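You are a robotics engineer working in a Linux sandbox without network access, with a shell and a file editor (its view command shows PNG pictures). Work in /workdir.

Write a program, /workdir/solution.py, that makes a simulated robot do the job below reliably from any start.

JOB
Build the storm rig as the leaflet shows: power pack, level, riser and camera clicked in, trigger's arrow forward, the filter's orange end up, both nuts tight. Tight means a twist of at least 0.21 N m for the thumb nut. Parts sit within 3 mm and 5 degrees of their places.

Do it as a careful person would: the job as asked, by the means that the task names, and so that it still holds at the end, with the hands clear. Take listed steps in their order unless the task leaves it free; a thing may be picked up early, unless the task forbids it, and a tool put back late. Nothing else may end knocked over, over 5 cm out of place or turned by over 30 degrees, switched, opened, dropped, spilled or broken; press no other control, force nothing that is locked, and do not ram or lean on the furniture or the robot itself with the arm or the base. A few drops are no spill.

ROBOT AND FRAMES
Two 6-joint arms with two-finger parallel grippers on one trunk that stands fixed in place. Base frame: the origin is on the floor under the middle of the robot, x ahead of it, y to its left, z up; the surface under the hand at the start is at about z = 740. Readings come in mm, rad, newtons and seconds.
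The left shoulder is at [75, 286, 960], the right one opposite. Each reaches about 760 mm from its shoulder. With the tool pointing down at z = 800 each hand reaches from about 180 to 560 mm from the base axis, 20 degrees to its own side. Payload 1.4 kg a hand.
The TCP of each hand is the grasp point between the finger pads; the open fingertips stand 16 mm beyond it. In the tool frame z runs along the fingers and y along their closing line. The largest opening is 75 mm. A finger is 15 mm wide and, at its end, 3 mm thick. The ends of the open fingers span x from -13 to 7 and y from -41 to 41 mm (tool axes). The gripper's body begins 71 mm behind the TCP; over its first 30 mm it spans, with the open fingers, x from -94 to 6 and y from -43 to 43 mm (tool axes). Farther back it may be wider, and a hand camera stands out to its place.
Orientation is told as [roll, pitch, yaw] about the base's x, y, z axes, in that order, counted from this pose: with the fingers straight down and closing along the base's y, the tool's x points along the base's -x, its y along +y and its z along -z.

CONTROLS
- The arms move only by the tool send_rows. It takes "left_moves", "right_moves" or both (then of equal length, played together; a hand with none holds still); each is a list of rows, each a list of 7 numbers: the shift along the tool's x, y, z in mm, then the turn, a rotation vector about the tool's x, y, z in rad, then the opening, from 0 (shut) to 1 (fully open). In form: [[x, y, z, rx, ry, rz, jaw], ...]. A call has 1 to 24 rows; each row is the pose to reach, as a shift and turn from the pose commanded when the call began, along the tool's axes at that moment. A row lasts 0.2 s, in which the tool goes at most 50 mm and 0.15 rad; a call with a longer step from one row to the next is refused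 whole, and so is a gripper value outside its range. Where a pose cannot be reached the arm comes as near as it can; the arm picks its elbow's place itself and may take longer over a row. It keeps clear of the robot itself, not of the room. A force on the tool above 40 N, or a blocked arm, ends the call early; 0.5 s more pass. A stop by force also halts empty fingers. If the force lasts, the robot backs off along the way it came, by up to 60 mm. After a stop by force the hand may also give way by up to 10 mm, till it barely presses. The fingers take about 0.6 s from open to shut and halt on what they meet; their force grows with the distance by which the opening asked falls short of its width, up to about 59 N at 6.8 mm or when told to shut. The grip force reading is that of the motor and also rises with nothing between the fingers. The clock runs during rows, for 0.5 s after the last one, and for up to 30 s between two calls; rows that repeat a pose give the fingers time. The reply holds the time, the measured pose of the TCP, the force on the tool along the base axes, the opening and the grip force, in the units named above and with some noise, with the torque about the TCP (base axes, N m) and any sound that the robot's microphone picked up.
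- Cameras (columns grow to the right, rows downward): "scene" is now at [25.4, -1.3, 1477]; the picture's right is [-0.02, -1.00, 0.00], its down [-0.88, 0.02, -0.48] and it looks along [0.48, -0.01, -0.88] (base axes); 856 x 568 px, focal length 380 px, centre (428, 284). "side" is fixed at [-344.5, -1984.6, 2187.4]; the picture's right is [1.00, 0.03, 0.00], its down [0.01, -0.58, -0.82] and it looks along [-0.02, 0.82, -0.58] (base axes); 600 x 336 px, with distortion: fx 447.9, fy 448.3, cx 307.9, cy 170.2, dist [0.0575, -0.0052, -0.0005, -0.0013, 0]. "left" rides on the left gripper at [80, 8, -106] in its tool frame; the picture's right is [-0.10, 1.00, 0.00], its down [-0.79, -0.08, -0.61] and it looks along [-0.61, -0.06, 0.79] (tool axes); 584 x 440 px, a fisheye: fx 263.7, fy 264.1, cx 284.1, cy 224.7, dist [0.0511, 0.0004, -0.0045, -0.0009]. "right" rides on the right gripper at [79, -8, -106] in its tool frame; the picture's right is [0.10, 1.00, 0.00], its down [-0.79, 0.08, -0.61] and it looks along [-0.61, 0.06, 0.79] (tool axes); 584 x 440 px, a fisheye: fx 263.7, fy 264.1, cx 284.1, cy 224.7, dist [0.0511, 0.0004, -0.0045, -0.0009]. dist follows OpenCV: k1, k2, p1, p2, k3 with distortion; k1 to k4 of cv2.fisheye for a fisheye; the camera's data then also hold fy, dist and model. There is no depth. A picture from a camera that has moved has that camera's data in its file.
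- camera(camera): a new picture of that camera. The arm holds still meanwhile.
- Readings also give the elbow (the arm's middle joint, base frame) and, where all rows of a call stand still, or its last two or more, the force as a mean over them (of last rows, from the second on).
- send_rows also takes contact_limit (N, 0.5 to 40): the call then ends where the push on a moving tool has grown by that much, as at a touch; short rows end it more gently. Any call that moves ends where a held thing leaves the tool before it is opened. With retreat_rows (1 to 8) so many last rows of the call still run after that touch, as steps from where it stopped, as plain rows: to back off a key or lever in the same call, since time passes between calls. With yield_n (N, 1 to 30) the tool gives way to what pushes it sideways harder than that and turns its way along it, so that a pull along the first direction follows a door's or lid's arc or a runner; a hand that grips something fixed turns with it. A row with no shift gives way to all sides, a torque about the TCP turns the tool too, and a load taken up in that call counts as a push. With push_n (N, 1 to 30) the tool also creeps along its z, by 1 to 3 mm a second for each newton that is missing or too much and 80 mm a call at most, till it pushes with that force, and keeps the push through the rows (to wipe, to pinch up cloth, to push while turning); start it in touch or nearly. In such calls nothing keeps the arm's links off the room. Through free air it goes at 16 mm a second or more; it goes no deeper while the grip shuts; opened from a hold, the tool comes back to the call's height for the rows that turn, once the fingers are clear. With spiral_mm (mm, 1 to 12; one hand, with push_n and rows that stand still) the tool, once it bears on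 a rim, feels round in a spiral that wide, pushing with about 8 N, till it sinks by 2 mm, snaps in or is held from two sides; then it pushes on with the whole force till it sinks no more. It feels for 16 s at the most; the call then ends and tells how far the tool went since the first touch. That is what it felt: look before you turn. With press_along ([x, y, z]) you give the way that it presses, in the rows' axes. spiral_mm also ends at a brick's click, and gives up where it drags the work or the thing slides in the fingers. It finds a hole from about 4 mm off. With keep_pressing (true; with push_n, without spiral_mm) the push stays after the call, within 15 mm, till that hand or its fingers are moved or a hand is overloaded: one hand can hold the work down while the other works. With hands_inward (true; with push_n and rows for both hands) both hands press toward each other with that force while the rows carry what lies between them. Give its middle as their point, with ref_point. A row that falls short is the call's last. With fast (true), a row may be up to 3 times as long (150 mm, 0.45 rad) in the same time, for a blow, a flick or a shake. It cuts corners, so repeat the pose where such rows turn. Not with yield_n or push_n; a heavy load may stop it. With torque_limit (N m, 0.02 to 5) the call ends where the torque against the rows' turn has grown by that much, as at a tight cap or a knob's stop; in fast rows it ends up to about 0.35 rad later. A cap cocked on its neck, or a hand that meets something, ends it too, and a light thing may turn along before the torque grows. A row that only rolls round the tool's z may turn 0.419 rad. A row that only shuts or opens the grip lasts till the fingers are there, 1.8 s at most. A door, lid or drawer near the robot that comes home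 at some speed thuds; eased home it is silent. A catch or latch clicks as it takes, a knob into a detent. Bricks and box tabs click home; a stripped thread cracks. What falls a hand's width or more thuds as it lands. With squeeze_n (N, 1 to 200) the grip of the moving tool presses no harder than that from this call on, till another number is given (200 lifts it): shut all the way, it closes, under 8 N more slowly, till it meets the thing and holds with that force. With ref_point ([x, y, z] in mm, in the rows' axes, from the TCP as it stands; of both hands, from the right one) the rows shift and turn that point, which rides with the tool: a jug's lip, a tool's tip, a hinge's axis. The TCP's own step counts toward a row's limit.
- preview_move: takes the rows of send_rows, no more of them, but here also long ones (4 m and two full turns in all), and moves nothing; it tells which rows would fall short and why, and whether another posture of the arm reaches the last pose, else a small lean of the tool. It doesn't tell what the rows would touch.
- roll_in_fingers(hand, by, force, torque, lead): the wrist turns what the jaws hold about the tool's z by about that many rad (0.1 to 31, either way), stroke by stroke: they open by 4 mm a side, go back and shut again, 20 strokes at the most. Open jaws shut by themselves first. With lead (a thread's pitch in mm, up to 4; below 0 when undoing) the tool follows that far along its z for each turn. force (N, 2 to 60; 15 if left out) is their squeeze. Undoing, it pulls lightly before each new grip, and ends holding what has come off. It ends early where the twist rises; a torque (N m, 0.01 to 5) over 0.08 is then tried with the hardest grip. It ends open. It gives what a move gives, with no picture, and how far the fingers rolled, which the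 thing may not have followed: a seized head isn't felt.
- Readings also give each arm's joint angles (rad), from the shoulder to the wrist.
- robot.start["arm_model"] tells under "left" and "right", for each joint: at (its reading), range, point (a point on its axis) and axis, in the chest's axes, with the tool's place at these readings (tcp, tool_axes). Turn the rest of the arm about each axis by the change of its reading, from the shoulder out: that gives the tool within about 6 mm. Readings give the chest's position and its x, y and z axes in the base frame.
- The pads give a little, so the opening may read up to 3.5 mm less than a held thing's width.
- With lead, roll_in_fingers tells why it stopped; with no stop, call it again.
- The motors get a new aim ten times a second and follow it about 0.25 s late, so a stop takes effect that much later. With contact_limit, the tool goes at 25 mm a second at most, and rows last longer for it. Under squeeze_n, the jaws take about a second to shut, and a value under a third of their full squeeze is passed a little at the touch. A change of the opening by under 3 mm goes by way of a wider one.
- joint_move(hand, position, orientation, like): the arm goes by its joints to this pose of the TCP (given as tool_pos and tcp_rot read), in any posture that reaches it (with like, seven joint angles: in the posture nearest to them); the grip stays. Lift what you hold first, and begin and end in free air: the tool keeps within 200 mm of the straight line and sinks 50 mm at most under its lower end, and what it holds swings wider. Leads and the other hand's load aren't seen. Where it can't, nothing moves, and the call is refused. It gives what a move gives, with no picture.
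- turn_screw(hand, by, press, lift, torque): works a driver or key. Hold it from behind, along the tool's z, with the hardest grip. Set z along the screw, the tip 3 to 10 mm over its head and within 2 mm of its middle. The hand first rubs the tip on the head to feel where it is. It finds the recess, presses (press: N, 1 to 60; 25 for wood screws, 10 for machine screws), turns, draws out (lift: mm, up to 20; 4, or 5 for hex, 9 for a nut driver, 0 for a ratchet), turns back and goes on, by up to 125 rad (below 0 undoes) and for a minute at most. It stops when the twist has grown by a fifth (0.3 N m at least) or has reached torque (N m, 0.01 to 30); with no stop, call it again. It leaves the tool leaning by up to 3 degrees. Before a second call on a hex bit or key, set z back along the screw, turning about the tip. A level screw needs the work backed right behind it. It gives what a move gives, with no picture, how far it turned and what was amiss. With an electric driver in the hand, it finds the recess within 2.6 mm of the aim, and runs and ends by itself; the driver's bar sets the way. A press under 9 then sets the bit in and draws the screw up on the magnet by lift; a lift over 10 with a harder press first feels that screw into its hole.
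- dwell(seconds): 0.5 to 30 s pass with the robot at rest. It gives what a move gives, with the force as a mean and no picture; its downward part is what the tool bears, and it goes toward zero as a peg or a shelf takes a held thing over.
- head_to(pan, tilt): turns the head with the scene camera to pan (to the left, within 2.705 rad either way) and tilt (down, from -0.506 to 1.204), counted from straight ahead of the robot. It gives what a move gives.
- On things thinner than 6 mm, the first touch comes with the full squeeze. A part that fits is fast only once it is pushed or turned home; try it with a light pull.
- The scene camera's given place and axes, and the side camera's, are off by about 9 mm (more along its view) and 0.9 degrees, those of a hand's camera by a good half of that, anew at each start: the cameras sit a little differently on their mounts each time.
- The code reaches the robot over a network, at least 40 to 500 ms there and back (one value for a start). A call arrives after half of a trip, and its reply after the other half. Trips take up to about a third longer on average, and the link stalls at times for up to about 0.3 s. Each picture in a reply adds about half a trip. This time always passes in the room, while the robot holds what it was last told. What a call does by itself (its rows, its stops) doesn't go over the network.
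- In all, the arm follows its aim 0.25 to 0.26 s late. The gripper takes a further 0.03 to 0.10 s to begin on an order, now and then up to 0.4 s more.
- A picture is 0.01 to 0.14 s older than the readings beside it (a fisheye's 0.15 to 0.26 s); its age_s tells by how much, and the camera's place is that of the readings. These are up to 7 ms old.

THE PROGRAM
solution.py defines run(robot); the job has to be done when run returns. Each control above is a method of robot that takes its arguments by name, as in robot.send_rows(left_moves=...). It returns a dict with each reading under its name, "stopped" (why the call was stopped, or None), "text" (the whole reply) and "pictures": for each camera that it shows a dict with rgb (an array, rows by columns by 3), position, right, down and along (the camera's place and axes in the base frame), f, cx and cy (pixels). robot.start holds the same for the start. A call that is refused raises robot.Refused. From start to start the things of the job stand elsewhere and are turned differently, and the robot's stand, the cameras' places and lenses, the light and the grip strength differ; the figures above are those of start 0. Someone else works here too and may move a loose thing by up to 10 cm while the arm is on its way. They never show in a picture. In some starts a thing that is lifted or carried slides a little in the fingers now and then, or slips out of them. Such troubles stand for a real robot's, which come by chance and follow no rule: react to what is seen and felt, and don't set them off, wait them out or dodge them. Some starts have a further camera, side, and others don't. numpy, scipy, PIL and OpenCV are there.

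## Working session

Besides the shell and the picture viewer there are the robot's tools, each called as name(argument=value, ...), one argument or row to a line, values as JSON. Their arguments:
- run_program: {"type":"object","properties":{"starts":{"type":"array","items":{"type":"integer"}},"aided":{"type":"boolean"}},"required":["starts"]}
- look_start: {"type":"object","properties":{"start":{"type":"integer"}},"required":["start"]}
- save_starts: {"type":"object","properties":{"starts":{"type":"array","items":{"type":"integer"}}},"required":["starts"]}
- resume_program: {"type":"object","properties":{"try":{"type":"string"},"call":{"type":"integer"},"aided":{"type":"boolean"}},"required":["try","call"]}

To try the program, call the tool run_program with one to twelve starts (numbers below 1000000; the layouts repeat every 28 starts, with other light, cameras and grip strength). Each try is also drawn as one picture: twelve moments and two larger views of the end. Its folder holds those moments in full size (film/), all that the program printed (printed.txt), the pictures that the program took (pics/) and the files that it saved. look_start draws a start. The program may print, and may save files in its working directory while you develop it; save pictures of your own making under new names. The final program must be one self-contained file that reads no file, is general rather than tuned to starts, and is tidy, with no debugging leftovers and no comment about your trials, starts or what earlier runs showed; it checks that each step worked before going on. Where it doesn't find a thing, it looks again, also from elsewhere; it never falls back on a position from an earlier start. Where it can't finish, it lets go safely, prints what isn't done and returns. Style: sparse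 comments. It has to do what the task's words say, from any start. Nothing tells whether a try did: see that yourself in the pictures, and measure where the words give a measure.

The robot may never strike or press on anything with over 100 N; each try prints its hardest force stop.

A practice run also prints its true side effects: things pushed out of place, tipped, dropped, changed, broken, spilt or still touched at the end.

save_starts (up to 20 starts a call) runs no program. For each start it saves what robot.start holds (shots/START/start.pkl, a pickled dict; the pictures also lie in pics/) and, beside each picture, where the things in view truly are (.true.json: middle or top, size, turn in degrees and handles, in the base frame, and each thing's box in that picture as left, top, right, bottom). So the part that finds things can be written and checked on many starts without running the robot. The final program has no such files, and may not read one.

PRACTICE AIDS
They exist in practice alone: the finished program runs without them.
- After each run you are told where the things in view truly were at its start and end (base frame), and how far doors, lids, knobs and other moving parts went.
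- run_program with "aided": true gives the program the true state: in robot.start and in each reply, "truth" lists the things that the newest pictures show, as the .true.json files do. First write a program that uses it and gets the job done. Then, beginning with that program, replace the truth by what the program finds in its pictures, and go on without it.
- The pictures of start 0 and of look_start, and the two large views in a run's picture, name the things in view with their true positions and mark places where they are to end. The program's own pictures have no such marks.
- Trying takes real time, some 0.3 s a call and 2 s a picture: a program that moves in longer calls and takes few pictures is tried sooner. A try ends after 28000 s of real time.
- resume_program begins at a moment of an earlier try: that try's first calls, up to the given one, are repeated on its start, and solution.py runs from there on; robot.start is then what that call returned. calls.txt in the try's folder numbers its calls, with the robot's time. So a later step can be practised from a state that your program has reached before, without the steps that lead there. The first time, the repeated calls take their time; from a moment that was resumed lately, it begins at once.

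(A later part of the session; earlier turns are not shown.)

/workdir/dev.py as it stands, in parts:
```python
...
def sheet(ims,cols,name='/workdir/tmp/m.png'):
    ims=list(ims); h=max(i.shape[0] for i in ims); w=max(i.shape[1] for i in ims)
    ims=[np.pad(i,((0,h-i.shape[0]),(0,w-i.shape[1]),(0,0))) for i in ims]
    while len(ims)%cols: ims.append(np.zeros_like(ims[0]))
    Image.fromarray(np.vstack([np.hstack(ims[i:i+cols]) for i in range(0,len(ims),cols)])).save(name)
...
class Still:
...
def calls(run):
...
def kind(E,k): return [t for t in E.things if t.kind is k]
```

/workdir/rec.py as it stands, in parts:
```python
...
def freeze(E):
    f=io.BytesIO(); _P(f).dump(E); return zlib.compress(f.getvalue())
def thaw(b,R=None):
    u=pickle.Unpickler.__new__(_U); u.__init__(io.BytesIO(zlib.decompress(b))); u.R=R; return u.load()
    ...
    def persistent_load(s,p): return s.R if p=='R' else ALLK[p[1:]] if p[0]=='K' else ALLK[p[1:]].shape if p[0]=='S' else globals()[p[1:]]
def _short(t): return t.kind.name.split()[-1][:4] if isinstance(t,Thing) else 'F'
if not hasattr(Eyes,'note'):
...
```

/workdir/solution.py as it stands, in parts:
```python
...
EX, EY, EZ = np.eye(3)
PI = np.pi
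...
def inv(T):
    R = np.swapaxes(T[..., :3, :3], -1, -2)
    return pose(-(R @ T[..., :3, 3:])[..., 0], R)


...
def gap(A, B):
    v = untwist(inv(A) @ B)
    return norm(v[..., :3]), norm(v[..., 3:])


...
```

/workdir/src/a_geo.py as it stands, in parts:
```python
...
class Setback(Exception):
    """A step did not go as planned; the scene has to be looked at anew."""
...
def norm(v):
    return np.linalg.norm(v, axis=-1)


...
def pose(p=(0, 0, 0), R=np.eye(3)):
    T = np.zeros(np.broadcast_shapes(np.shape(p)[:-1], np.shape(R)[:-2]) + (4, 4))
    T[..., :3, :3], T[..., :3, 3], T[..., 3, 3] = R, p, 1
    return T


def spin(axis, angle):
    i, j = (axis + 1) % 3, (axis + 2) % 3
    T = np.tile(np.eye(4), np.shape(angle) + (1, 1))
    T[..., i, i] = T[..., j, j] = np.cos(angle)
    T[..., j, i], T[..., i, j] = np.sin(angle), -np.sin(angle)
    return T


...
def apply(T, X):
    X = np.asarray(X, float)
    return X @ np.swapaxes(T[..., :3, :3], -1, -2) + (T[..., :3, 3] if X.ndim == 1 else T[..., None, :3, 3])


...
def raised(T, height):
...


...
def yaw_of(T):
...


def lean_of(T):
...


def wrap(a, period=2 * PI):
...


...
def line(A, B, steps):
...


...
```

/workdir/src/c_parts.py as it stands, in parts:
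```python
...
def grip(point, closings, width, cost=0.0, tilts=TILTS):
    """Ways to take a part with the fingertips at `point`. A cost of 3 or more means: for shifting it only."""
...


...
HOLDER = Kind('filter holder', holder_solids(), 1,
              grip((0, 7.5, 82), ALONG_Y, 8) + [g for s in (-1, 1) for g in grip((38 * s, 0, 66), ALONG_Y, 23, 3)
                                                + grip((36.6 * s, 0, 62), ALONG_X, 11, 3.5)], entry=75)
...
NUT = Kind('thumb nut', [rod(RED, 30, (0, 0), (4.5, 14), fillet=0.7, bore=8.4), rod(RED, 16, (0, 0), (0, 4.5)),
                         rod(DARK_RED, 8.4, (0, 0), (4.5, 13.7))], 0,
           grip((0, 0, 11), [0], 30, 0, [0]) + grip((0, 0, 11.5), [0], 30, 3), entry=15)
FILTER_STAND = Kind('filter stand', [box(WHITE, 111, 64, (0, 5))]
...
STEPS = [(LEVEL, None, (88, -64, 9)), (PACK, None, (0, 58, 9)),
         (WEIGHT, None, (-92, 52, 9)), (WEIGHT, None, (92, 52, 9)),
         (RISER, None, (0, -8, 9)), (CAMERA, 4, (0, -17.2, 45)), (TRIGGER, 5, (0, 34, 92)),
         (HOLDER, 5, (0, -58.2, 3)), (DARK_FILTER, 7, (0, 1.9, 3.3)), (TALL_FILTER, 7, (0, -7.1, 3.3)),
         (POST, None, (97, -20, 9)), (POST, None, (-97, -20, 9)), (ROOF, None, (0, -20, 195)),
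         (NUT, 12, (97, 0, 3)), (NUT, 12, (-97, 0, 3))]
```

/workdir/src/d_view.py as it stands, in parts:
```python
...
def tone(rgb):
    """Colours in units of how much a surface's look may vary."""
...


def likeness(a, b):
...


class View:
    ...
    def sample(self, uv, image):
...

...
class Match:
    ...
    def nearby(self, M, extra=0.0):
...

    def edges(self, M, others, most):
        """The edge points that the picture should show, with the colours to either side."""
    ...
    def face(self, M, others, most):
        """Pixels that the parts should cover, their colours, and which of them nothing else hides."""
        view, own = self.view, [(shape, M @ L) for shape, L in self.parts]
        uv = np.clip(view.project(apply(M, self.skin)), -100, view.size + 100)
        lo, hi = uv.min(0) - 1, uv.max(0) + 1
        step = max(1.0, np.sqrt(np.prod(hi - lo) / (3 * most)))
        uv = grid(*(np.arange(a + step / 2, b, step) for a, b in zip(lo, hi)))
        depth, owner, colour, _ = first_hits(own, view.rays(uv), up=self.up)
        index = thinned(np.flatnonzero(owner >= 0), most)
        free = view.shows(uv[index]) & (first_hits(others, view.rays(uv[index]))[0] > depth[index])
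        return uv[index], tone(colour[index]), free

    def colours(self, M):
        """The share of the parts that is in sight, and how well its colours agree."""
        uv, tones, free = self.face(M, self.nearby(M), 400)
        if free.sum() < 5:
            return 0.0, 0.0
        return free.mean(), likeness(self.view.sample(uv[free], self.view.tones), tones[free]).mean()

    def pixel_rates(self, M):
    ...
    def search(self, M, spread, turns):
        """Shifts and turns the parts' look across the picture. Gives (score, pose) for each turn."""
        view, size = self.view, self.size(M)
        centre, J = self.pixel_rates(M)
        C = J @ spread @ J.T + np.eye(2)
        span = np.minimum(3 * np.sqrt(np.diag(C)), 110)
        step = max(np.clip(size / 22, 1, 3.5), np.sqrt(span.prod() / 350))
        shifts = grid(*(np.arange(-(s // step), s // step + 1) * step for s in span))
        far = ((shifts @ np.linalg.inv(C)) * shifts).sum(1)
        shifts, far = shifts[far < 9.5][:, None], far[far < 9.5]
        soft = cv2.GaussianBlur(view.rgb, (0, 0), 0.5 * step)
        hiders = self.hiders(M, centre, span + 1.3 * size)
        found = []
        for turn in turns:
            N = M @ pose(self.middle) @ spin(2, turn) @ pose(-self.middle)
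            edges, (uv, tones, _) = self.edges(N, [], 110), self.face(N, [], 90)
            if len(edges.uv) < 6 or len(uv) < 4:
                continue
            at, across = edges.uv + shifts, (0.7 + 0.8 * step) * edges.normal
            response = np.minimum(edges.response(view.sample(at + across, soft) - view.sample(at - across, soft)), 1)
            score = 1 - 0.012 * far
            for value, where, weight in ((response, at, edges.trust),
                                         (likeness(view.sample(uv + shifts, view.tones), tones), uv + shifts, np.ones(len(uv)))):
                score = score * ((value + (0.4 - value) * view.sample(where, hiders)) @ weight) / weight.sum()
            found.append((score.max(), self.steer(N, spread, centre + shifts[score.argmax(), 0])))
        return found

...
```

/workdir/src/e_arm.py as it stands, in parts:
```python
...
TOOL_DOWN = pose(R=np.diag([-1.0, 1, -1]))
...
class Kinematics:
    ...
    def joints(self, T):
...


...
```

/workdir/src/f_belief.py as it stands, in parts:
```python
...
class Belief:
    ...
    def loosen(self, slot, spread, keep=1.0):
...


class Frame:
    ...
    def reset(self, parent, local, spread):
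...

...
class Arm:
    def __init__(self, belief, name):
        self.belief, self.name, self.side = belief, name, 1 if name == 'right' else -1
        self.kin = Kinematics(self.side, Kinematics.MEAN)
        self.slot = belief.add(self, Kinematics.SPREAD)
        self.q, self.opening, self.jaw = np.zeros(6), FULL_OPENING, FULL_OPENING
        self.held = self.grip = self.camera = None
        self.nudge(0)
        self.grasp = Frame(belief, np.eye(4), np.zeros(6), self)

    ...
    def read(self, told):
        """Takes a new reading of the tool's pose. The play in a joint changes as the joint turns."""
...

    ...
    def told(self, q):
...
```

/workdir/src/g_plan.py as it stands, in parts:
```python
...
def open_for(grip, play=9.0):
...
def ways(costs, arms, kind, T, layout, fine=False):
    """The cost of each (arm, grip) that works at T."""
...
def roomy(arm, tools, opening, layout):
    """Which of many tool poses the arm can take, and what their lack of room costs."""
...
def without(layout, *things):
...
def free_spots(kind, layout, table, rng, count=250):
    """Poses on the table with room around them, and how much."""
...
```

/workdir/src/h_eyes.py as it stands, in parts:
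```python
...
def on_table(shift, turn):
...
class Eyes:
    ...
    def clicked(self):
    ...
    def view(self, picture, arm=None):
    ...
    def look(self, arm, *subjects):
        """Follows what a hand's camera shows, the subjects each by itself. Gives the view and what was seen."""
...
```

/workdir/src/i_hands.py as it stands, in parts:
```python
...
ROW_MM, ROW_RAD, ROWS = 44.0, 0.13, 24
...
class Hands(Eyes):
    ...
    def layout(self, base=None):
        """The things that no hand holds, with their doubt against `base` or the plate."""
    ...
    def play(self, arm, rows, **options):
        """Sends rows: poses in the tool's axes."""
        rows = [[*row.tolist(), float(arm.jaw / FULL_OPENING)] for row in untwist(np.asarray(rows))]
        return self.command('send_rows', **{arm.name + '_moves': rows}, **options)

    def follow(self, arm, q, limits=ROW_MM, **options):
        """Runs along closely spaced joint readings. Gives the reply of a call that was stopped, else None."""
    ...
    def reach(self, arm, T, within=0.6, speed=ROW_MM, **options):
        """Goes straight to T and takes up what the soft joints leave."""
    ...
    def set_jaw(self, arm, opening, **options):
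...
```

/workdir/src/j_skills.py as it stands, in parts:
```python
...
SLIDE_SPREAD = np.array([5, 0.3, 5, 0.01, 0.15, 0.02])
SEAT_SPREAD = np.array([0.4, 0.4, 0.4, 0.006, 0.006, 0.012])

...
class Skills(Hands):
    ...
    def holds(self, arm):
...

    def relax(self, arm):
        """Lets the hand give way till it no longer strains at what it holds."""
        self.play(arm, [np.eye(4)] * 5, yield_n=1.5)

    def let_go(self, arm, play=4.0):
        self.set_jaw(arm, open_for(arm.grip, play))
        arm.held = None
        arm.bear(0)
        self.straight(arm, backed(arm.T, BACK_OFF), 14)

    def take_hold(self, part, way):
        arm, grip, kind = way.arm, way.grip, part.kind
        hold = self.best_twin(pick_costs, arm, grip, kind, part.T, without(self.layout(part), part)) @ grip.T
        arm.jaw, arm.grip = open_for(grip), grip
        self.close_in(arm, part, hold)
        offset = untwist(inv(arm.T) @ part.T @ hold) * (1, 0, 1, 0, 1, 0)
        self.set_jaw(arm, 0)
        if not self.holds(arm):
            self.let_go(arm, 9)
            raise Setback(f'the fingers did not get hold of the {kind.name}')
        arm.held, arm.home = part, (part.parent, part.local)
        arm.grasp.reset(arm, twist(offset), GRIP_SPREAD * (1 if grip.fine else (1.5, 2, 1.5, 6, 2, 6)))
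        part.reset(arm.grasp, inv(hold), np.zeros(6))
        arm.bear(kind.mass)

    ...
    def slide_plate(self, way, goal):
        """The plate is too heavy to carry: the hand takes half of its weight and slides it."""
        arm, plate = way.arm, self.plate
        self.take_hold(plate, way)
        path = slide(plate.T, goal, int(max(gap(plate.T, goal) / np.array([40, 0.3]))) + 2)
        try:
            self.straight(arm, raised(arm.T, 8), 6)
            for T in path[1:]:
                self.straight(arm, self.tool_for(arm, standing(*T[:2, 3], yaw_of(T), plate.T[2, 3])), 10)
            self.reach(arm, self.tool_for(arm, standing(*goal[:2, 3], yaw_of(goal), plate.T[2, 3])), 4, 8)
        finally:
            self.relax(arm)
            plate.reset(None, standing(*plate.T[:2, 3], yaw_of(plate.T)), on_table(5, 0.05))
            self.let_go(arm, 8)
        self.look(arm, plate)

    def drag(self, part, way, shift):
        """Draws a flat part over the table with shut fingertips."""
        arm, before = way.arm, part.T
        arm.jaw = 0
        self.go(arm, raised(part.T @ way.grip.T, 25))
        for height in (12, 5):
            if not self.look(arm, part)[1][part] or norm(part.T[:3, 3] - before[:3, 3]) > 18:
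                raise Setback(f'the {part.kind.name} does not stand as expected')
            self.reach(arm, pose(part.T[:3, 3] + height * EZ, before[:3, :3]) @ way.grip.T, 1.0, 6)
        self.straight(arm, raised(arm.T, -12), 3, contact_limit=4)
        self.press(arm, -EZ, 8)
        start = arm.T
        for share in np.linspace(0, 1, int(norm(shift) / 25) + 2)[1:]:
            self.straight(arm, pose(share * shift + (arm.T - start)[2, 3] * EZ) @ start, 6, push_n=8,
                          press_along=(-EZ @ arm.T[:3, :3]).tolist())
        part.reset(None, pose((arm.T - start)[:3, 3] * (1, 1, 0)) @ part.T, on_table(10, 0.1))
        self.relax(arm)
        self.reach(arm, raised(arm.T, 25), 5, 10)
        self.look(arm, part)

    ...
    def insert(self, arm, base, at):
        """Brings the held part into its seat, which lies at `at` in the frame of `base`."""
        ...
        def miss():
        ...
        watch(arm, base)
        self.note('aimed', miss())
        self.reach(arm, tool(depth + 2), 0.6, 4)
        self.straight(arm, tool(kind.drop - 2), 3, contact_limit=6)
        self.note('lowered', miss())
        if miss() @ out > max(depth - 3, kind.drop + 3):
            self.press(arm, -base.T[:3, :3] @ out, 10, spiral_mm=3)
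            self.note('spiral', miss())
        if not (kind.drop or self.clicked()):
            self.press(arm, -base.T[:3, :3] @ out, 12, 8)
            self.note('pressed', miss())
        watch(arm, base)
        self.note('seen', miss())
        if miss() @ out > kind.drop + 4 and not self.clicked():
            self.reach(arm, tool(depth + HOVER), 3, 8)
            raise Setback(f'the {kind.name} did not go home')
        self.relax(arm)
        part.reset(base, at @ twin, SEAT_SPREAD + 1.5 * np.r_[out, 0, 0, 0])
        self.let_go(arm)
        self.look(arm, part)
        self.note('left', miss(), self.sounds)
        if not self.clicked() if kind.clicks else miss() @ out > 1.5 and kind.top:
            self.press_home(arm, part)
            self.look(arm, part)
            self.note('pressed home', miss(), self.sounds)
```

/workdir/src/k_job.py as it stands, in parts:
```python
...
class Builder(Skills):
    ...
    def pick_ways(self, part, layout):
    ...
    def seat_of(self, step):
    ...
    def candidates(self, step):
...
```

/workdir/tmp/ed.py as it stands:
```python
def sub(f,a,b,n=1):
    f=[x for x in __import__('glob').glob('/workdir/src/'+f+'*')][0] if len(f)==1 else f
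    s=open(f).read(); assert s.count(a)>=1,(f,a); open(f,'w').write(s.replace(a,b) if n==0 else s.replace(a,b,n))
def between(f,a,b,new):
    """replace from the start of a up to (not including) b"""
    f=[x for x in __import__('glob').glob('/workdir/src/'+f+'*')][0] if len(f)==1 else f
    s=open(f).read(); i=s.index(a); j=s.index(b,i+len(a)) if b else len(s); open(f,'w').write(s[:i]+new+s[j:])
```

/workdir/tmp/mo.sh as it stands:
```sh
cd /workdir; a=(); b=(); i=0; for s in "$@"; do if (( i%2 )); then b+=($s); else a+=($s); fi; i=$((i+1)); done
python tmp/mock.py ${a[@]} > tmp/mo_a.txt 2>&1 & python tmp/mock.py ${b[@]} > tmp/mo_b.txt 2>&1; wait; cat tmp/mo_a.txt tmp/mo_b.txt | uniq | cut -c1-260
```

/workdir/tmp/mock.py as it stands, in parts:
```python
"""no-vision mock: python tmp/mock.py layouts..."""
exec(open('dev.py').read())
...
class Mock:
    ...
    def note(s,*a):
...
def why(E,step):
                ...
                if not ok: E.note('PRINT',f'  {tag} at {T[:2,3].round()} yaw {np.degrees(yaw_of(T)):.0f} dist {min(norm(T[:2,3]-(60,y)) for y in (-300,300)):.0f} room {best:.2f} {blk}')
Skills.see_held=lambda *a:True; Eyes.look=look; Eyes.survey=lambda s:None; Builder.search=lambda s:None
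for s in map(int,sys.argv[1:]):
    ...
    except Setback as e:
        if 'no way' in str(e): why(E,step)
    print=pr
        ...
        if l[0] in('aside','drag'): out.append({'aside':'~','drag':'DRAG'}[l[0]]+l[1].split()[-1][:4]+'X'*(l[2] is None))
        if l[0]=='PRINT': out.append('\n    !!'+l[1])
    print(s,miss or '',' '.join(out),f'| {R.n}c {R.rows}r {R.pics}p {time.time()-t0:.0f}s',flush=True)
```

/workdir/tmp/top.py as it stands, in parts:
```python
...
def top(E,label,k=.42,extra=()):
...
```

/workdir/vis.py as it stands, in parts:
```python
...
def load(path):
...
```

```bash
cd /workdir && python show.py '025*' 1 | grep -v -e look -e shut | cut -c1-330
```

```text
== 025_start1
490 ok 4.2
494 truth [([334.0, -200.0, 952.0], -154.0, 0)]
494 height [-0.6 -0.2 6.8] [0.0, 0.01, -0.02]
499 turned 4.2 [-0.02, 0.04, 0.04] [2.9, 0.4, 3.9]
503 truth [([334.0, -200.0, 952.0], -30.0, 0)]
503 height [-0.4 -0.1 5.9] [0.04, -0.01, -0.04]
507 turned 4.2 [-0.01, 0.01, 0.07] [0.6, -1.0, 1.7]
511 truth [([334.0, -200.0, 951.0], 89.0, 0)]
511 height [-0.3 -0.1 5.1] [0.0, -0.01, 0.0]
517 turned 4.2 [0.0, 0.07, 0.01] [1.8, -1.3, 4.9]
521 truth [([334.0, -200.0, 950.0], -151.0, 0)]
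521 height [-0.2 0. 4.4] [0.0, 0.01, -0.05]
527 turned 4.2 [0.0, 0.04, 0.01] [-2.2, -1.7, 1.3]
531 truth [([334.0, -200.0, 949.0], -31.0, 0)]
531 height [-0.1 -0.1 3.6] [0.04, 0.01, -0.01]
535 turned 4.2 [0.0, 0.0, 0.08] [1.4, -0.7, 2.6]
539 truth [([334.0, -200.0, 948.0], 89.0, 0)]
539 height [-0.1 0. 2.8] [0.02, 0.0, -0.06]
543 turned 4.2 [0.0, 0.04, 0.06] [2.6, 0.3, 2.1]
547 truth [([334.0, -200.0, 947.0], -151.0, 0)]
547 height [0. -0. 2.] [-0.01, 0.0, -0.01]
553 turned 4.2 [0.02, 0.06, 0.02] [2.3, 0.2, 4.5]
557 truth [([334.0, -200.0, 947.0], -31.0, 0)]
557 height [-0.1 0. 1.2] [0.0, -0.01, -0.02]
563 turned 4.2 [-0.06, -0.05, 0.0] [-2.3, -0.4, 1.8]
567 truth [([334.0, -200.0, 946.0], 89.0, 0)]
567 height [0.1 0. 0.5] [0.02, -0.02, 0.0]
572 turned 4.2 [0.01, 0.08, 0.1] [1.5, -1.4, 4.2]
576 truth [([334.0, -200.0, 945.0], -150.0, 0)]
576 height [0.1 0.1 -0.5] [-0.02, -0.02, -0.05]
579 r 21 {'torque_limit': 0.12} [336.5 -193.3 955.7] F [1. -0. 0.] w 28.6 stopped in row 6 (right hand): the torque grew by the amount asked; the commanded pose is now the measured one
579 turned 0.3 [0.06, 0.0, -0.02] [0.9, -0.4, 0.5]
581 step 20 -95.4 [0.0, -0.05, 0.12] None
582 step 20 -93.1 [0.03, 0.06, 0.18] None
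583 step 20 -91.3 [-0.09, -0.04, 0.15] None
584 step 20 -89.2 [-0.01, -0.01, 0.21] None
585 step 20 -86.9 [-0.06, -0.01, 0.16] None
586 step 20 -84.9 [-0.04, 0.0, 0.26] None
587 truth [([334.0, -201.0, 945.0], -172.0, 0)]
589 step 35 -83.1 [-0.03, -0.01, 0.27] None
590 step 35 -80.8 [0.02, 0.05, 0.3] None
591 step 35 -79.0 [-0.03, 0.01, 0.34] None
592 step 35 -77.1 [-0.05, 0.0, 0.38] None
593 step 35 -75.0 [0.0, 0.01, 0.41] None
594 step 35 -72.9 [-0.04, -0.01, 0.43] None
595 truth [([334.0, -201.0, 945.0], 177.0, 0)]
597 step 200 -71.0 [0.02, -0.05, 0.48] None
598 step 200 -69.0 [0.08, 0.02, 0.54] None
599 step 200 -67.0 [0.09, 0.03, 0.65] None
600 step 200 -65.0 [0.11, 0.03, 0.6] None
601 step 200 -63.1 [0.14, 0.03, 0.67] None
602 step 200 -61.4 [0.08, 0.0, 0.68] None
603 truth [([334.0, -201.0, 945.0], 165.0, 0)]
```

```bash
cd /workdir
cat > tmp/e1.py <<'E'
exec(open('tmp/ed.py').read())
# shadow near the hand
sub('d',"""        return free.mean(), likeness(self.view.sample(uv[free], self.view.tones), tones[free]).mean()
""","""        shades = (1, 0.75, 0.5) if norm(apply(M, self.middle)) < 180 else (1,)
        shown = self.view.sample(uv[free], self.view.tones)
        return free.mean(), max(likeness(shown, tone(shade * colours[free])).mean() for shade in shades)
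""")
sub('d',"uv, tones, free = self.face(M, self.nearby(M), 400)","uv, colours, free = self.face(M, self.nearby(M), 400)")
sub('d',"and how well its colours agree.","and how well its colours agree. Near the hand it may lie in shadow.")
sub('d',"return uv[index], tone(colour[index]), free","return uv[index], colour[index], free")
sub('d',"edges, (uv, tones, _) = self.edges","edges, (uv, colours, _) = self.edges")
sub('d',"""            score = 1 - 0.012 * far
            for value, where, weight in ((response, at, edges.trust),
                                         (likeness(view.sample(uv + shifts, view.tones), tones), uv + shifts, np.ones(len(uv)))):
""","""            alike = likeness(view.sample(uv + shifts, view.tones), tone(colours))
            score = 1 - 0.012 * far
            for value, where, weight in ((response, at, edges.trust), (alike, uv + shifts, np.ones(len(uv)))):
""")
# commanded pose
sub('i',"""        rows = [[*row.tolist()""","""        arm.aim = arm.aim @ rows[-1]
        rows = [[*row.tolist()""")
sub('f',"self.held = self.grip = self.camera = None","self.held = self.grip = self.camera = None\n        self.aim = np.eye(4)")
between('j','    def relax(','    def let_go(','''    def relax(self, arm):
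        """Takes back what has been commanded since the fingers shut and the hand could not follow."""
        strain = inv(arm.aim) @ arm.told(arm.q)
        self.play(arm, line(np.eye(4), strain, int(max(gap(np.eye(4), strain) / np.array([8, 0.05]))) + 1)[:ROWS])

''')
sub('j',"arm.held, arm.home = part, (part.parent, part.local)","arm.held, arm.home, arm.aim = part, (part.parent, part.local), arm.told(arm.q)")
sub('j',"""on_table(10, 0.1))
        self.relax(arm)
""","""on_table(10, 0.1))
""")
sub('j',"""        self.relax(arm)
        part.reset(base""","""        part.reset(base""")
sub('j',"""            self.note('pressed home', miss(), self.sounds)
""","""            self.note('pressed home', miss(), self.sounds)

    def twist_on(self, arm, reply):
        return float(np.dot(reply[arm.name + '_ft_torque'], -arm.T[:3, 2]))

    def stroke_range(self, arm, nut):
        \"\"\"The longest run of turns about a nut, clockwise, that the hand has room for.\"\"\"
        yaws = np.arange(0, -4 * PI, -0.03)
        tools = pose(nut.T[:3, 3]) @ spin(2, yaws) @ arm.grip.T
        free = np.isin(range(len(yaws)), roomy(arm, tools, open_for(arm.grip, 5), without(self.layout(nut), nut))[0])
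        return max((yaws[list(run)] for fits, run in itertools.groupby(range(len(yaws)), free.__getitem__) if fits),
                   key=len, default=())

    def snug(self, arm, tools, friction):
        \"\"\"Turns on in small steps till the nut is tight. Gives the twist that was reached.\"\"\"
        twists = []
        for before, T in itertools.pairwise(arm.told(arm.kin.joints(tools))):
            twists.append(self.twist_on(arm, self.play(arm, [inv(before) @ T] * 2)) - friction)
            if len(twists) > 2 and np.mean(twists[-3:]) > TIGHT or len(twists) > 11 and np.mean(twists[-3:]) < 0.06:
                break
        self.note('snug', np.round(twists, 2).tolist())
        return np.mean(twists[-3:]) if twists else 0.0

    def screw(self, arm, nut, base, at):
        \"\"\"Runs a nut down its stud stroke by stroke, and tightens it.\"\"\"
        def tools(turns):
            return pose(nut.T[:3, 3]) @ spin(2, turns) @ arm.grip.T

        def place():
            return np.abs(wrap(yaws - yaw_of(arm.T @ inv(arm.grip.T)))).argmin()
        yaws, frictions = self.stroke_range(arm, nut), []
        if len(yaws) < 25:
            raise Setback('there is no room to turn the nut')
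        for stroke in range(int(3 * THREAD / PITCH * 2 * PI / np.ptp(yaws))):
            self.set_jaw(arm, open_for(arm.grip, 5))
            self.follow(arm, arm.kin.joints(tools(yaws[place()::-1])))
            if self.look(arm, nut)[1][nut] is False:
                raise Setback('the nut is not on its stud')
            self.reach(arm, tools(yaws[0]), 1.2, 6)
            self.set_jaw(arm, 0)
            if not self.holds(arm):
                raise Setback('the fingers did not get hold of the nut')
            helix = raised(tools(yaws), (yaws - yaws[0]) * PITCH / (2 * PI) - 0.5)
            stopped = self.follow(arm, arm.kin.joints(helix), torque_limit=0.12)
            reached = self.snug(arm, helix[place():], np.median(frictions or 0.05)) if stopped else 0.0
            if not stopped:
                frictions.append(self.twist_on(arm, self.play(arm, [np.eye(4)])))
            nut.local = raised(nut.local, (yaws[place()] - yaws[0]) * PITCH / (2 * PI))
            self.belief.loosen(nut.slot, [0.3, 0.3, 0.4, 0, 0, 0])
            self.note('stroke', np.ptp(yaws), (inv(at) @ nut.local)[:3, 3], np.round(frictions[-1:], 2).tolist())
            if reached > TIGHT:
                self.let_go(arm, 5)
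                return
        raise Setback('the nut does not get tight')
""")
sub('j',"SEAT_SPREAD = ","PITCH, THREAD, TIGHT = 1.25, 7.0, 0.29\nSEAT_SPREAD = ")
sub('j',"""        if miss() @ out > kind.drop + 4 and""","""        if kind is NUT and miss()[2] < THREAD + 3:
            part.reset(base, raised(at, miss()[2]), SEAT_SPREAD * (2, 2, 2, 1, 1, 0))
            arm.held = None
            return self.screw(arm, part, base, at)
        if miss() @ out > kind.drop + 4 and""")
sub('j',"if not (kind.drop or self.clicked()):","if not (kind.drop or self.clicked()):")
sub('c',"ALONG_Y, 8) + [g","ALONG_Y, 8) + [g")
sub('c',"+ grip((0, 0, 11.5), [0], 30, 3), entry=15)","+ grip((0, 0, 11.5), [0], 30, 3), entry=15, drop=6)")
E
python tmp/e1.py; grep -n "twist_on" src/j_skills.py | head -2; python - <<'E'
print('sign check: reading z was + when tightening; tool z = -EZ; so twist = dot(torque,-toolz) = +')
E
bash tmp/mo.sh 7 12 2>&1 | tail
```

```text
222:    def twist_on(self, arm, reply):
237:            twists.append(self.twist_on(arm, self.play(arm, [inv(before) @ T] * 2)) - friction)
sign check: reading z was + when tightening; tool z = -EZ; so twist = dot(torque,-toolz) = +
    ~~~~~~~~~~~~~^^
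  File "/workdir/src/i_hands.py", line 100, in swing_clear
    if self.follow(arm, q):
       ~~~~~~~~~~~^^^^^^^^
  File "/workdir/src/i_hands.py", line 48, in follow
    reply = self.play(arm, inv(arm.told(arm.q)) @ part, **options)
  File "/workdir/src/i_hands.py", line 39, in play
    arm.aim = arm.aim @ rows[-1]
              ^^^^^^^
AttributeError: 'Arm' object has no attribute 'aim'
```

```bash
cd /workdir && cat > tmp/e1.py <<'E'
exec(open('tmp/ed.py').read())
sub('rec.py',"def _short(t)","Arm.aim=np.eye(4)\ndef _short(t)")
sub('tmp/mock.py',"Skills.see_held=","""def screw(s,arm,nut,base,at):
    y=s.stroke_range(arm,nut); s.note('span',np.ptp(y) if len(y) else 0); nut.local=at; s.let_go(arm,5)
Skills.screw=screw; Skills.see_held=""")
sub('tmp/mock.py',"        if l[0]=='PRINT'","        if l[0]=='span': out.append(f'<{l[1]:.1f}>')\n        if l[0]=='PRINT'")
sub('tmp/mock.py',"        if 'no way' in str(e): why(E,step)","        open(f'tmp/fail{s}.pkl','wb').write(freeze(E))\n        if 'no way' in str(e): why(E,step)")
E
python tmp/e1.py; bash tmp/mo.sh 12 27 23 7 2>&1 | tail -30; cat tmp/top.py
```

```text
12  (417,-122,-85)->(380,-160,-85) ~nut lev:r0 pac:r38[9]> pac:r0 wei:l30 wei:r38 ris:r0 cam:r0 tri:r44> tri:r10 hol:r10 fil:r0 fil:r10 pos:l60 pos:l20 roo:r20 nut:r0 <4.3> 
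    !!Setback: no way to bring a thumb nut to its place. 
    !!Setback: no way to bring a thumb nut to its place. | 241c 2151r 114p 31s
23  (427,-69,-87)->(360,-20,-75) ~nut lev:r0 pac:r0 wei:r30 wei:l30 ris:r0 cam:r0 tri:r30 hol:r12 fil:r10 fil:r20 pos:l30 pos:l20 roo:l20 nut:l0> nut:r0 <4.2> nut:l0 
    !!Setback: no free way for the left arm. nut:l0 
    !!Setback: no free way for the left arm. | 233c 2055r 110p 35s
27  (539,-139,-87)->(391,-20,-87)~nut~weig ~nut ~weig lev:r0 pac:r56[11]> pac:r10 wei:r20 DRAGweig wei:l44 ris:r10 cam:r10 tri:r10 hol:r30> hol:r10 fil:r20 fil:r38 pos:l30 pos:l38 roo:l30 
    !!Setback: no way to bring a thumb nut to its place. 
    !!Setback: no way to bring a thumb nut to its place. | 253c 2203r 115p 45s
7  (456,-106,-90)->(391,-200,-90)~rise~nut~leve ~rise ~nut ~leve lev:r20 pac:r44 wei:l30 wei:r44 ris:r0 cam:r44 tri:r30 hol:r0 fil:r10 fil:r30 ~roof ~roof ~roof ~roof ~roof 
    !!Setback: no way to bring a roof post to its place. ~roof ~roof ~roof ~roof ~roof 
    !!Setback: no way to bring a roof post to its place. | 291c 2257r 127p 39s
exec(open('dev.py').read())
def top(E,label,k=.42,extra=()):
    im=np.full((int(760*k),int(1330*k),3),255,np.uint8); y1=E.table[1][1]+40
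    def uv(P): return np.c_[(y1-P[:,1])*k,(900-P[:,0])*k]
    cv2.rectangle(im,*map(tuple,uv(E.table).astype(int).tolist()),(200,200,200),1)
    for y in(-300,300):
        for r in (500,685): cv2.circle(im,tuple(uv(np.array([[60,y]]))[0].astype(int).tolist()),int(r*k),(200,220,255),1)
    for t,T in [(t,t.T) for t in E.present()]+list(extra):
        for s in t.shape.solids:
            Tb,h,r=block_of(s); P=grid(*[(-x,x) for x in h])
            if r and s['axis']==2: a=np.linspace(0,6.28,16); P=np.c_[r*np.cos(a),r*np.sin(a),0*a]
            P=apply(T@Tb,P) if 'corners' not in s else apply(T,s['corners'])
            H=cv2.convexHull(np.int32(uv(P)*16)); c=tuple(int(min(v,1.1)*200) for v in s['colour'][:3])
            cv2.fillPoly(im,[H],c,cv2.LINE_AA,4)
    cv2.putText(im,str(label),(3,18),0,.7,(255,0,0),2); return im
if __name__=='__main__':
    sheet([top(thaw(open(f'tmp/world{s}.pkl','rb').read()),s) for s in sys.argv[1:]],3)
```

```bash
cd /workdir && cat > tmp/w.py <<'E'
__name__='x'; exec(open('tmp/top.py').read())
ims=[]
for s in (12,27,23,7):
    E=thaw(open(f'tmp/fail{s}.pkl','rb').read()); E.robot=Still(None); ims.append(top(E,s,.55)); step=len(E.fitted); K=STEPS[step][0]; base,at=E.seat_of(step)
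    for part in E.candidates(step):
        lay=without(E.layout(part),part); a=E.pick_ways(part,lay); b=ways(seat_costs,E.arms,K,base.T@at,without(E.layout(base),part),True)
        f=lambda w:sorted([(round(float(c),1),k[0].name[0],int(np.degrees(lean_of(k[1].T@TOOL_DOWN)))) for k,c in w.items()])[:7]
        print(s,step,part.T[:3,3],f(a),'seat',(base.T@at)[:3,3],f(b),len(free_spots(K,lay,E.table,E.rng)[0]),E.table.ravel())
    print([np.degrees(a.q).round() for a in E.arms],[a.held for a in E.arms])
sheet(ims,2)
E
python tmp/w.py
```

```text
12 14 [243. -57. 740.] [(0.1, 'r', 0), (3.1, 'r', 0), (3.6, 'r', 11)] seat [351.62 -65.11 938.  ] [] 250 [  200. -1000.   888.   448.]
[array([-86.,  -6., 103.,  74.,  90.,   0.]), array([-86.,  -6., 103.,  74.,  90.,   0.])] [None, None]
27 13 [ 381. -259.  740.] [(0.0, 'r', 0), (3.0, 'r', 0), (3.0, 'r', 10), (3.1, 'r', 11), (3.1, 'r', 19), (3.3, 'r', 29), (3.4, 'r', 38)] seat [ 376.1  -117.91  938.  ] [] 250 [ 296. -984.  992.  440.]
27 13 [ 414.32 -669.21  740.  ] [(0.0, 'r', 0), (3.0, 'r', 0), (3.0, 'r', 10), (3.1, 'r', 11), (3.1, 'r', 19), (3.3, 'r', 29), (3.4, 'r', 38)] seat [ 376.1  -117.91  938.  ] [] 250 [ 296. -984.  992.  440.]
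[array([-86.,  -6., 103.,  74.,  90.,  -0.]), array([-86.,  -6., 103.,  74.,  90.,  -0.])] [None, None]
23 14 [ 239. -136.  740.] [(0.6, 'l', 0), (3.1, 'l', 10), (3.6, 'l', 0), (5.2, 'l', 19)] seat [315.58  68.52 938.  ] [(1.8, 'l', 0)] 250 [ 200. -704.  888.  488.]
[array([-86.,  -6., 103.,  74.,  90.,   0.]), array([-86.,  -6., 103.,  74.,  90.,   0.])] [None, None]
7 10 [605. 320. 745.] [(0.4, 'l', 29), (0.4, 'l', 38), (0.5, 'l', 29), (0.6, 'l', 38), (0.6, 'l', 44), (0.7, 'l', 44), (0.8, 'l', 50)] seat [ 371. -297.  749.] [(0.0, 'r', 10), (0.1, 'r', 19), (0.2, 'r', 0), (0.2, 'r', 10), (0.3, 'r', 11), (0.3, 'r', 19), (0.3, 'r', 29)] 250 [ 296. -696.  984.  488.]
7 10 [605. 250. 745.] [(0.4, 'l', 29), (0.4, 'l', 38), (0.6, 'l', 29), (0.6, 'l', 38), (0.6, 'l', 44), (0.7, 'l', 44), (0.8, 'l', 50)] seat [ 371. -297.  749.] [(0.0, 'r', 10), (0.1, 'r', 19), (0.2, 'r', 0), (0.2, 'r', 10), (0.3, 'r', 11), (0.3, 'r', 19), (0.3, 'r', 29)] 250 [ 296. -696.  984.  488.]
[array([ 30.,  47.,  75.,  39., 100.,  28.]), array([-86.,  -6., 103.,  74.,  90.,  -0.])] [None, None]
```

View /workdir/tmp/m.png

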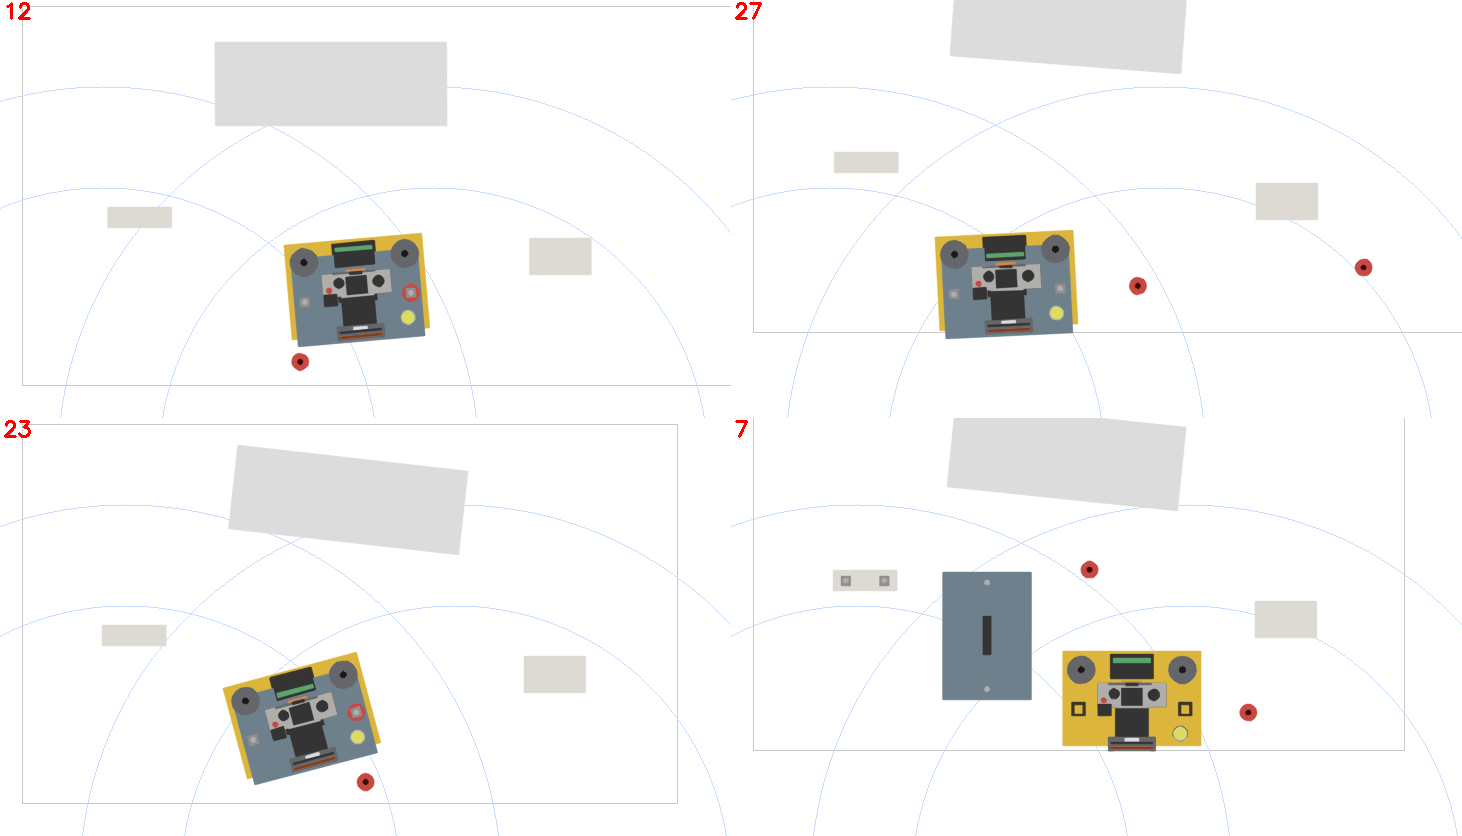

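```bash
cd /workdir && python show.py '0[12][0-9]*' 0 | grep -e == -e Setback -e CRASH -e left\ the -e thud| cut -c1-170 | grep -B1 -v == | grep -v '^--' | tail -50; python - <<'E'
import pickle,glob
for f in sorted(glob.glob('/workdir/runs/0[12]*/calls.pkl')):
    n=-1
    try: L=pickle.load(open(f,'rb'))
    except Exception as e: continue
    for name,kw,r,t in L:
        if name=='note' or 'refused' in r: continue
        n+=1
        if r.get('stopped') and 'as much as was asked' not in r['stopped'] and 'amount asked' not in r['stopped']:
            h='left' if 'left_moves' in kw else 'right'; print(f.split('/')[-2],n,r['stopped'][:150],r[h+'_tool_pos'],r[h+'_grip_width'],r.get('heard'))
E
```

```text
015_start1 38 stopped in row 13 (right hand): the force on the tool passed its limit at 44 N (the readings are from after the stop); the commanded pose is now the m [437.7, -228.5, 912.2] 44.7 None
015_start1 39 stopped in row 7 (right hand): the held thing left the tool; the commanded pose is now the measured one [414.7, -358.4, 944.3] 0.0 None
016_start4 74 stopped in row 6 (right hand): the held thing left the tool; the commanded pose is now the measured one [335.1, -13.5, 796.5] 0.0 None
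016_start5 123 stopped in row 19 (right hand): the held thing left the tool; the commanded pose is now the measured one [465.4, -107.0, 824.3] 0.0 None
017_start5 3 stopped in row 4 (right hand): the force on the tool passed its limit at 42 N (the readings are from after the stop); the commanded pose is now the me [347.3, -296.8, 770.7] 23.5 None
020_start4 76 stopped in row 6 (right hand): the held thing left the tool; the commanded pose is now the measured one [332.0, -14.5, 793.4] 0.0 None
020_start4 122 stopped in row 6 (left hand): it sank and bears again, or is held from two sides; the commanded pose is now the measured one [255.8, -110.3, 775.4] 23.4 snap
020_start4 287 stopped in row 6 (right hand): it sank and bears again, or is held from two sides; the commanded pose is now the measured one [311.9, -56.6, 868.1] 41.7 snapTraceback (most recent call last):
  File "/workdir/show.py", line 7, in <module>
    print('==',d.split('/')[-1]); L=pickle.load(open(d+'/calls.pkl','rb')); n=L[0][2].get('offset',0)-1
                                                ~~~~^^^^^^^^^^^^^^^^^^^^^
FileNotFoundError: [Errno 2] No such file or directory: '/workdir/runs/010_start14/calls.pkl'
```

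```bash
cd /workdir && python show.py '016_start5' 3 112 135 | cut -c1-170; python - <<'E'
import pickle
L=pickle.load(open('/workdir/runs/016_start5/calls.pkl','rb')); n=-1
for name,kw,r,t in L:
    if name=='note' or 'refused' in r: continue
    n+=1
    if 115<n<130 and name=='camera': print(n,[(t['centre'],t['tilt']) for t in r['truth'] if 'weight' in t['name']])
E
python show.py '020_start[58]' 0 | grep -v -e aimed -e lowered -e pressed -e seen | cut -c1-150
```

```text
== 016_start5
112 look stan0.74/5 weig0.88/1 weig0.93/3 post0.86/1
113 r 4  [598.6 -56.5 809.4] F [-4. -2. -0.] w 68.3 
114 r 5  [611.5 -50. 788.3] F [-2. -1. 0.] w 68.3 
115 look stan0.72/1 weig0.84/4 weig0.93/1 post0.88/0
116 r 7 {'contact_limit': 14} [620.5 -46. 768. ] F [-5. -2. 1.] w 68.3 
117 r 3 {'contact_limit': 14} [620.9 -46. 765.7] F [1. 1. 0.] w 68.3 
118 r 3 {'contact_limit': 14} [620.5 -45. 765.8] F [4. 2. 3.] w 68.3 
119 r 3 {'contact_limit': 14} [622.4 -45.6 768. ] F [-5. -2. 1.] w 68.3 
120 r 1  [622.7 -46.7 767.9] F [-4. -1. 2.] w 49.4 
121 r 5  [619. -47.5 781.4] F [2. 1. -3.] w 49.4 
122 r 3  [620.9 -47.5 785.2] F [-0. -1. -3.] w 49.4 
123 r 20  [465.4 -107. 824.3] F [0. -1. -1.] w 0.0 stopped in row 19 (right hand): the held thing left the tool; the commanded pose is now the measured one
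123 PRINT Setback: the right arm was stopped on its way.
124 r 24  [76.7 -535.6 1006.2] F [-0. -2. 1.] w 75.1 
125 survey plat0.89/1 roof0.99/2 leaf0.89/12 rise0.77/1 nut0.93/3 nut0.79/1 trig0.91/1 stan0.77/1 came0.87/2 stan0.88/2 weig0.96/1 hold0.89/2 +weig
125 step 2 round weight right 20.0 2.3 False
126 r 14  [478.8 -376.7 927.5] F [-4. 2. -1.] w 68.0 
127 r 14  [500. -36.9 816.2] F [0. 0. 1.] w 68.0 
128 look plat0.74/3 roof0.86/2 stan0.71/1 weig0.92/2 weig0.93/3
129 r 6  [509.9 -32.9 788. ] F [-3. -2. 1.] w 68.0 
130 look plat0.77/3 roof0.93/3 weig0.89/3 weig0.94/3
131 r 7 {'contact_limit': 14} [516.3 -27. 763.3] F [-1. -0. 1.] w 68.0 
132 r 3 {'contact_limit': 14} [515.9 -25.9 763.3] F [3. 0. 1.] w 67.8 
133 r 1  [516.8 -24.7 764.4] F [-0. 0. 2.] w 49.1 
134 r 5  [513.6 -26.6 777.3] F [1. 0. -4.] w 49.1 
135 r 4  [517. -25.5 784.4] F [1. 1. -3.] w 49.1 
135 PRINT Setback: there is no room for the hand at the round weight.
135 CRASH ('there is no room for the hand at the round weight',)
125 [([608.0, 113.0, 748.0], 0), ([517.0, -34.0, 748.0], 180)]
128 [([608.0, 113.0, 748.0], 0), ([517.0, -34.0, 748.0], 180)]
== 020_start5
30 plate [442. -241.4] -94.7 [400. -200.] -90.0 []
48 step 0 bubble level right 0.0 1.0 False
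72 spiral [-0. 0.6 -1.9]
77 left [-0.1 0.3 -1.3] ['snap']
82 r 7 {'contact_limit': 5} [350.6 -296.9 783.8] F [1. 0. 3.] w 0.0 heard: snap stopped in row 4 (right hand): the force on the tool changed by as muc
84 step 1 power pack right 0.0 0.3 False
95 PRINT Setback: the fingers did not get hold of the power pack.
97 step 1 power pack right 0.0 0.3 False
99 PRINT Setback: the power pack does not show where it was expected.
101 step 1 power pack right 0.0 0.3 False
103 PRINT Setback: the power pack does not show where it was expected.
103 CRASH ('the power pack does not show where it was expected',)
== 020_start8
26 plate [351. -56.8] -90.4 [351. -56.8] -90.4 []
26 step 0 bubble level right 12.0 1.3 False
28 PRINT Setback: the bubble level does not show where it was expected.
30 step 0 bubble level right 12.0 1.3 False
56 left [-0.4 0. -1.4] ['snap']
61 r 7 {'contact_limit': 5} [289.6 -133. 785.2] F [1. 1. 3.] w 0.0 heard: snap stopped in row 4 (right hand): the force on the tool changed by as much
63 PRINT Setback: no way to bring a power pack to its place.
66 PRINT Setback: no way to bring a power pack to its place.
67 PRINT Setback: no way to bring a power pack to its place.
67 CRASH ('no way to bring a power pack to its place',)
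```

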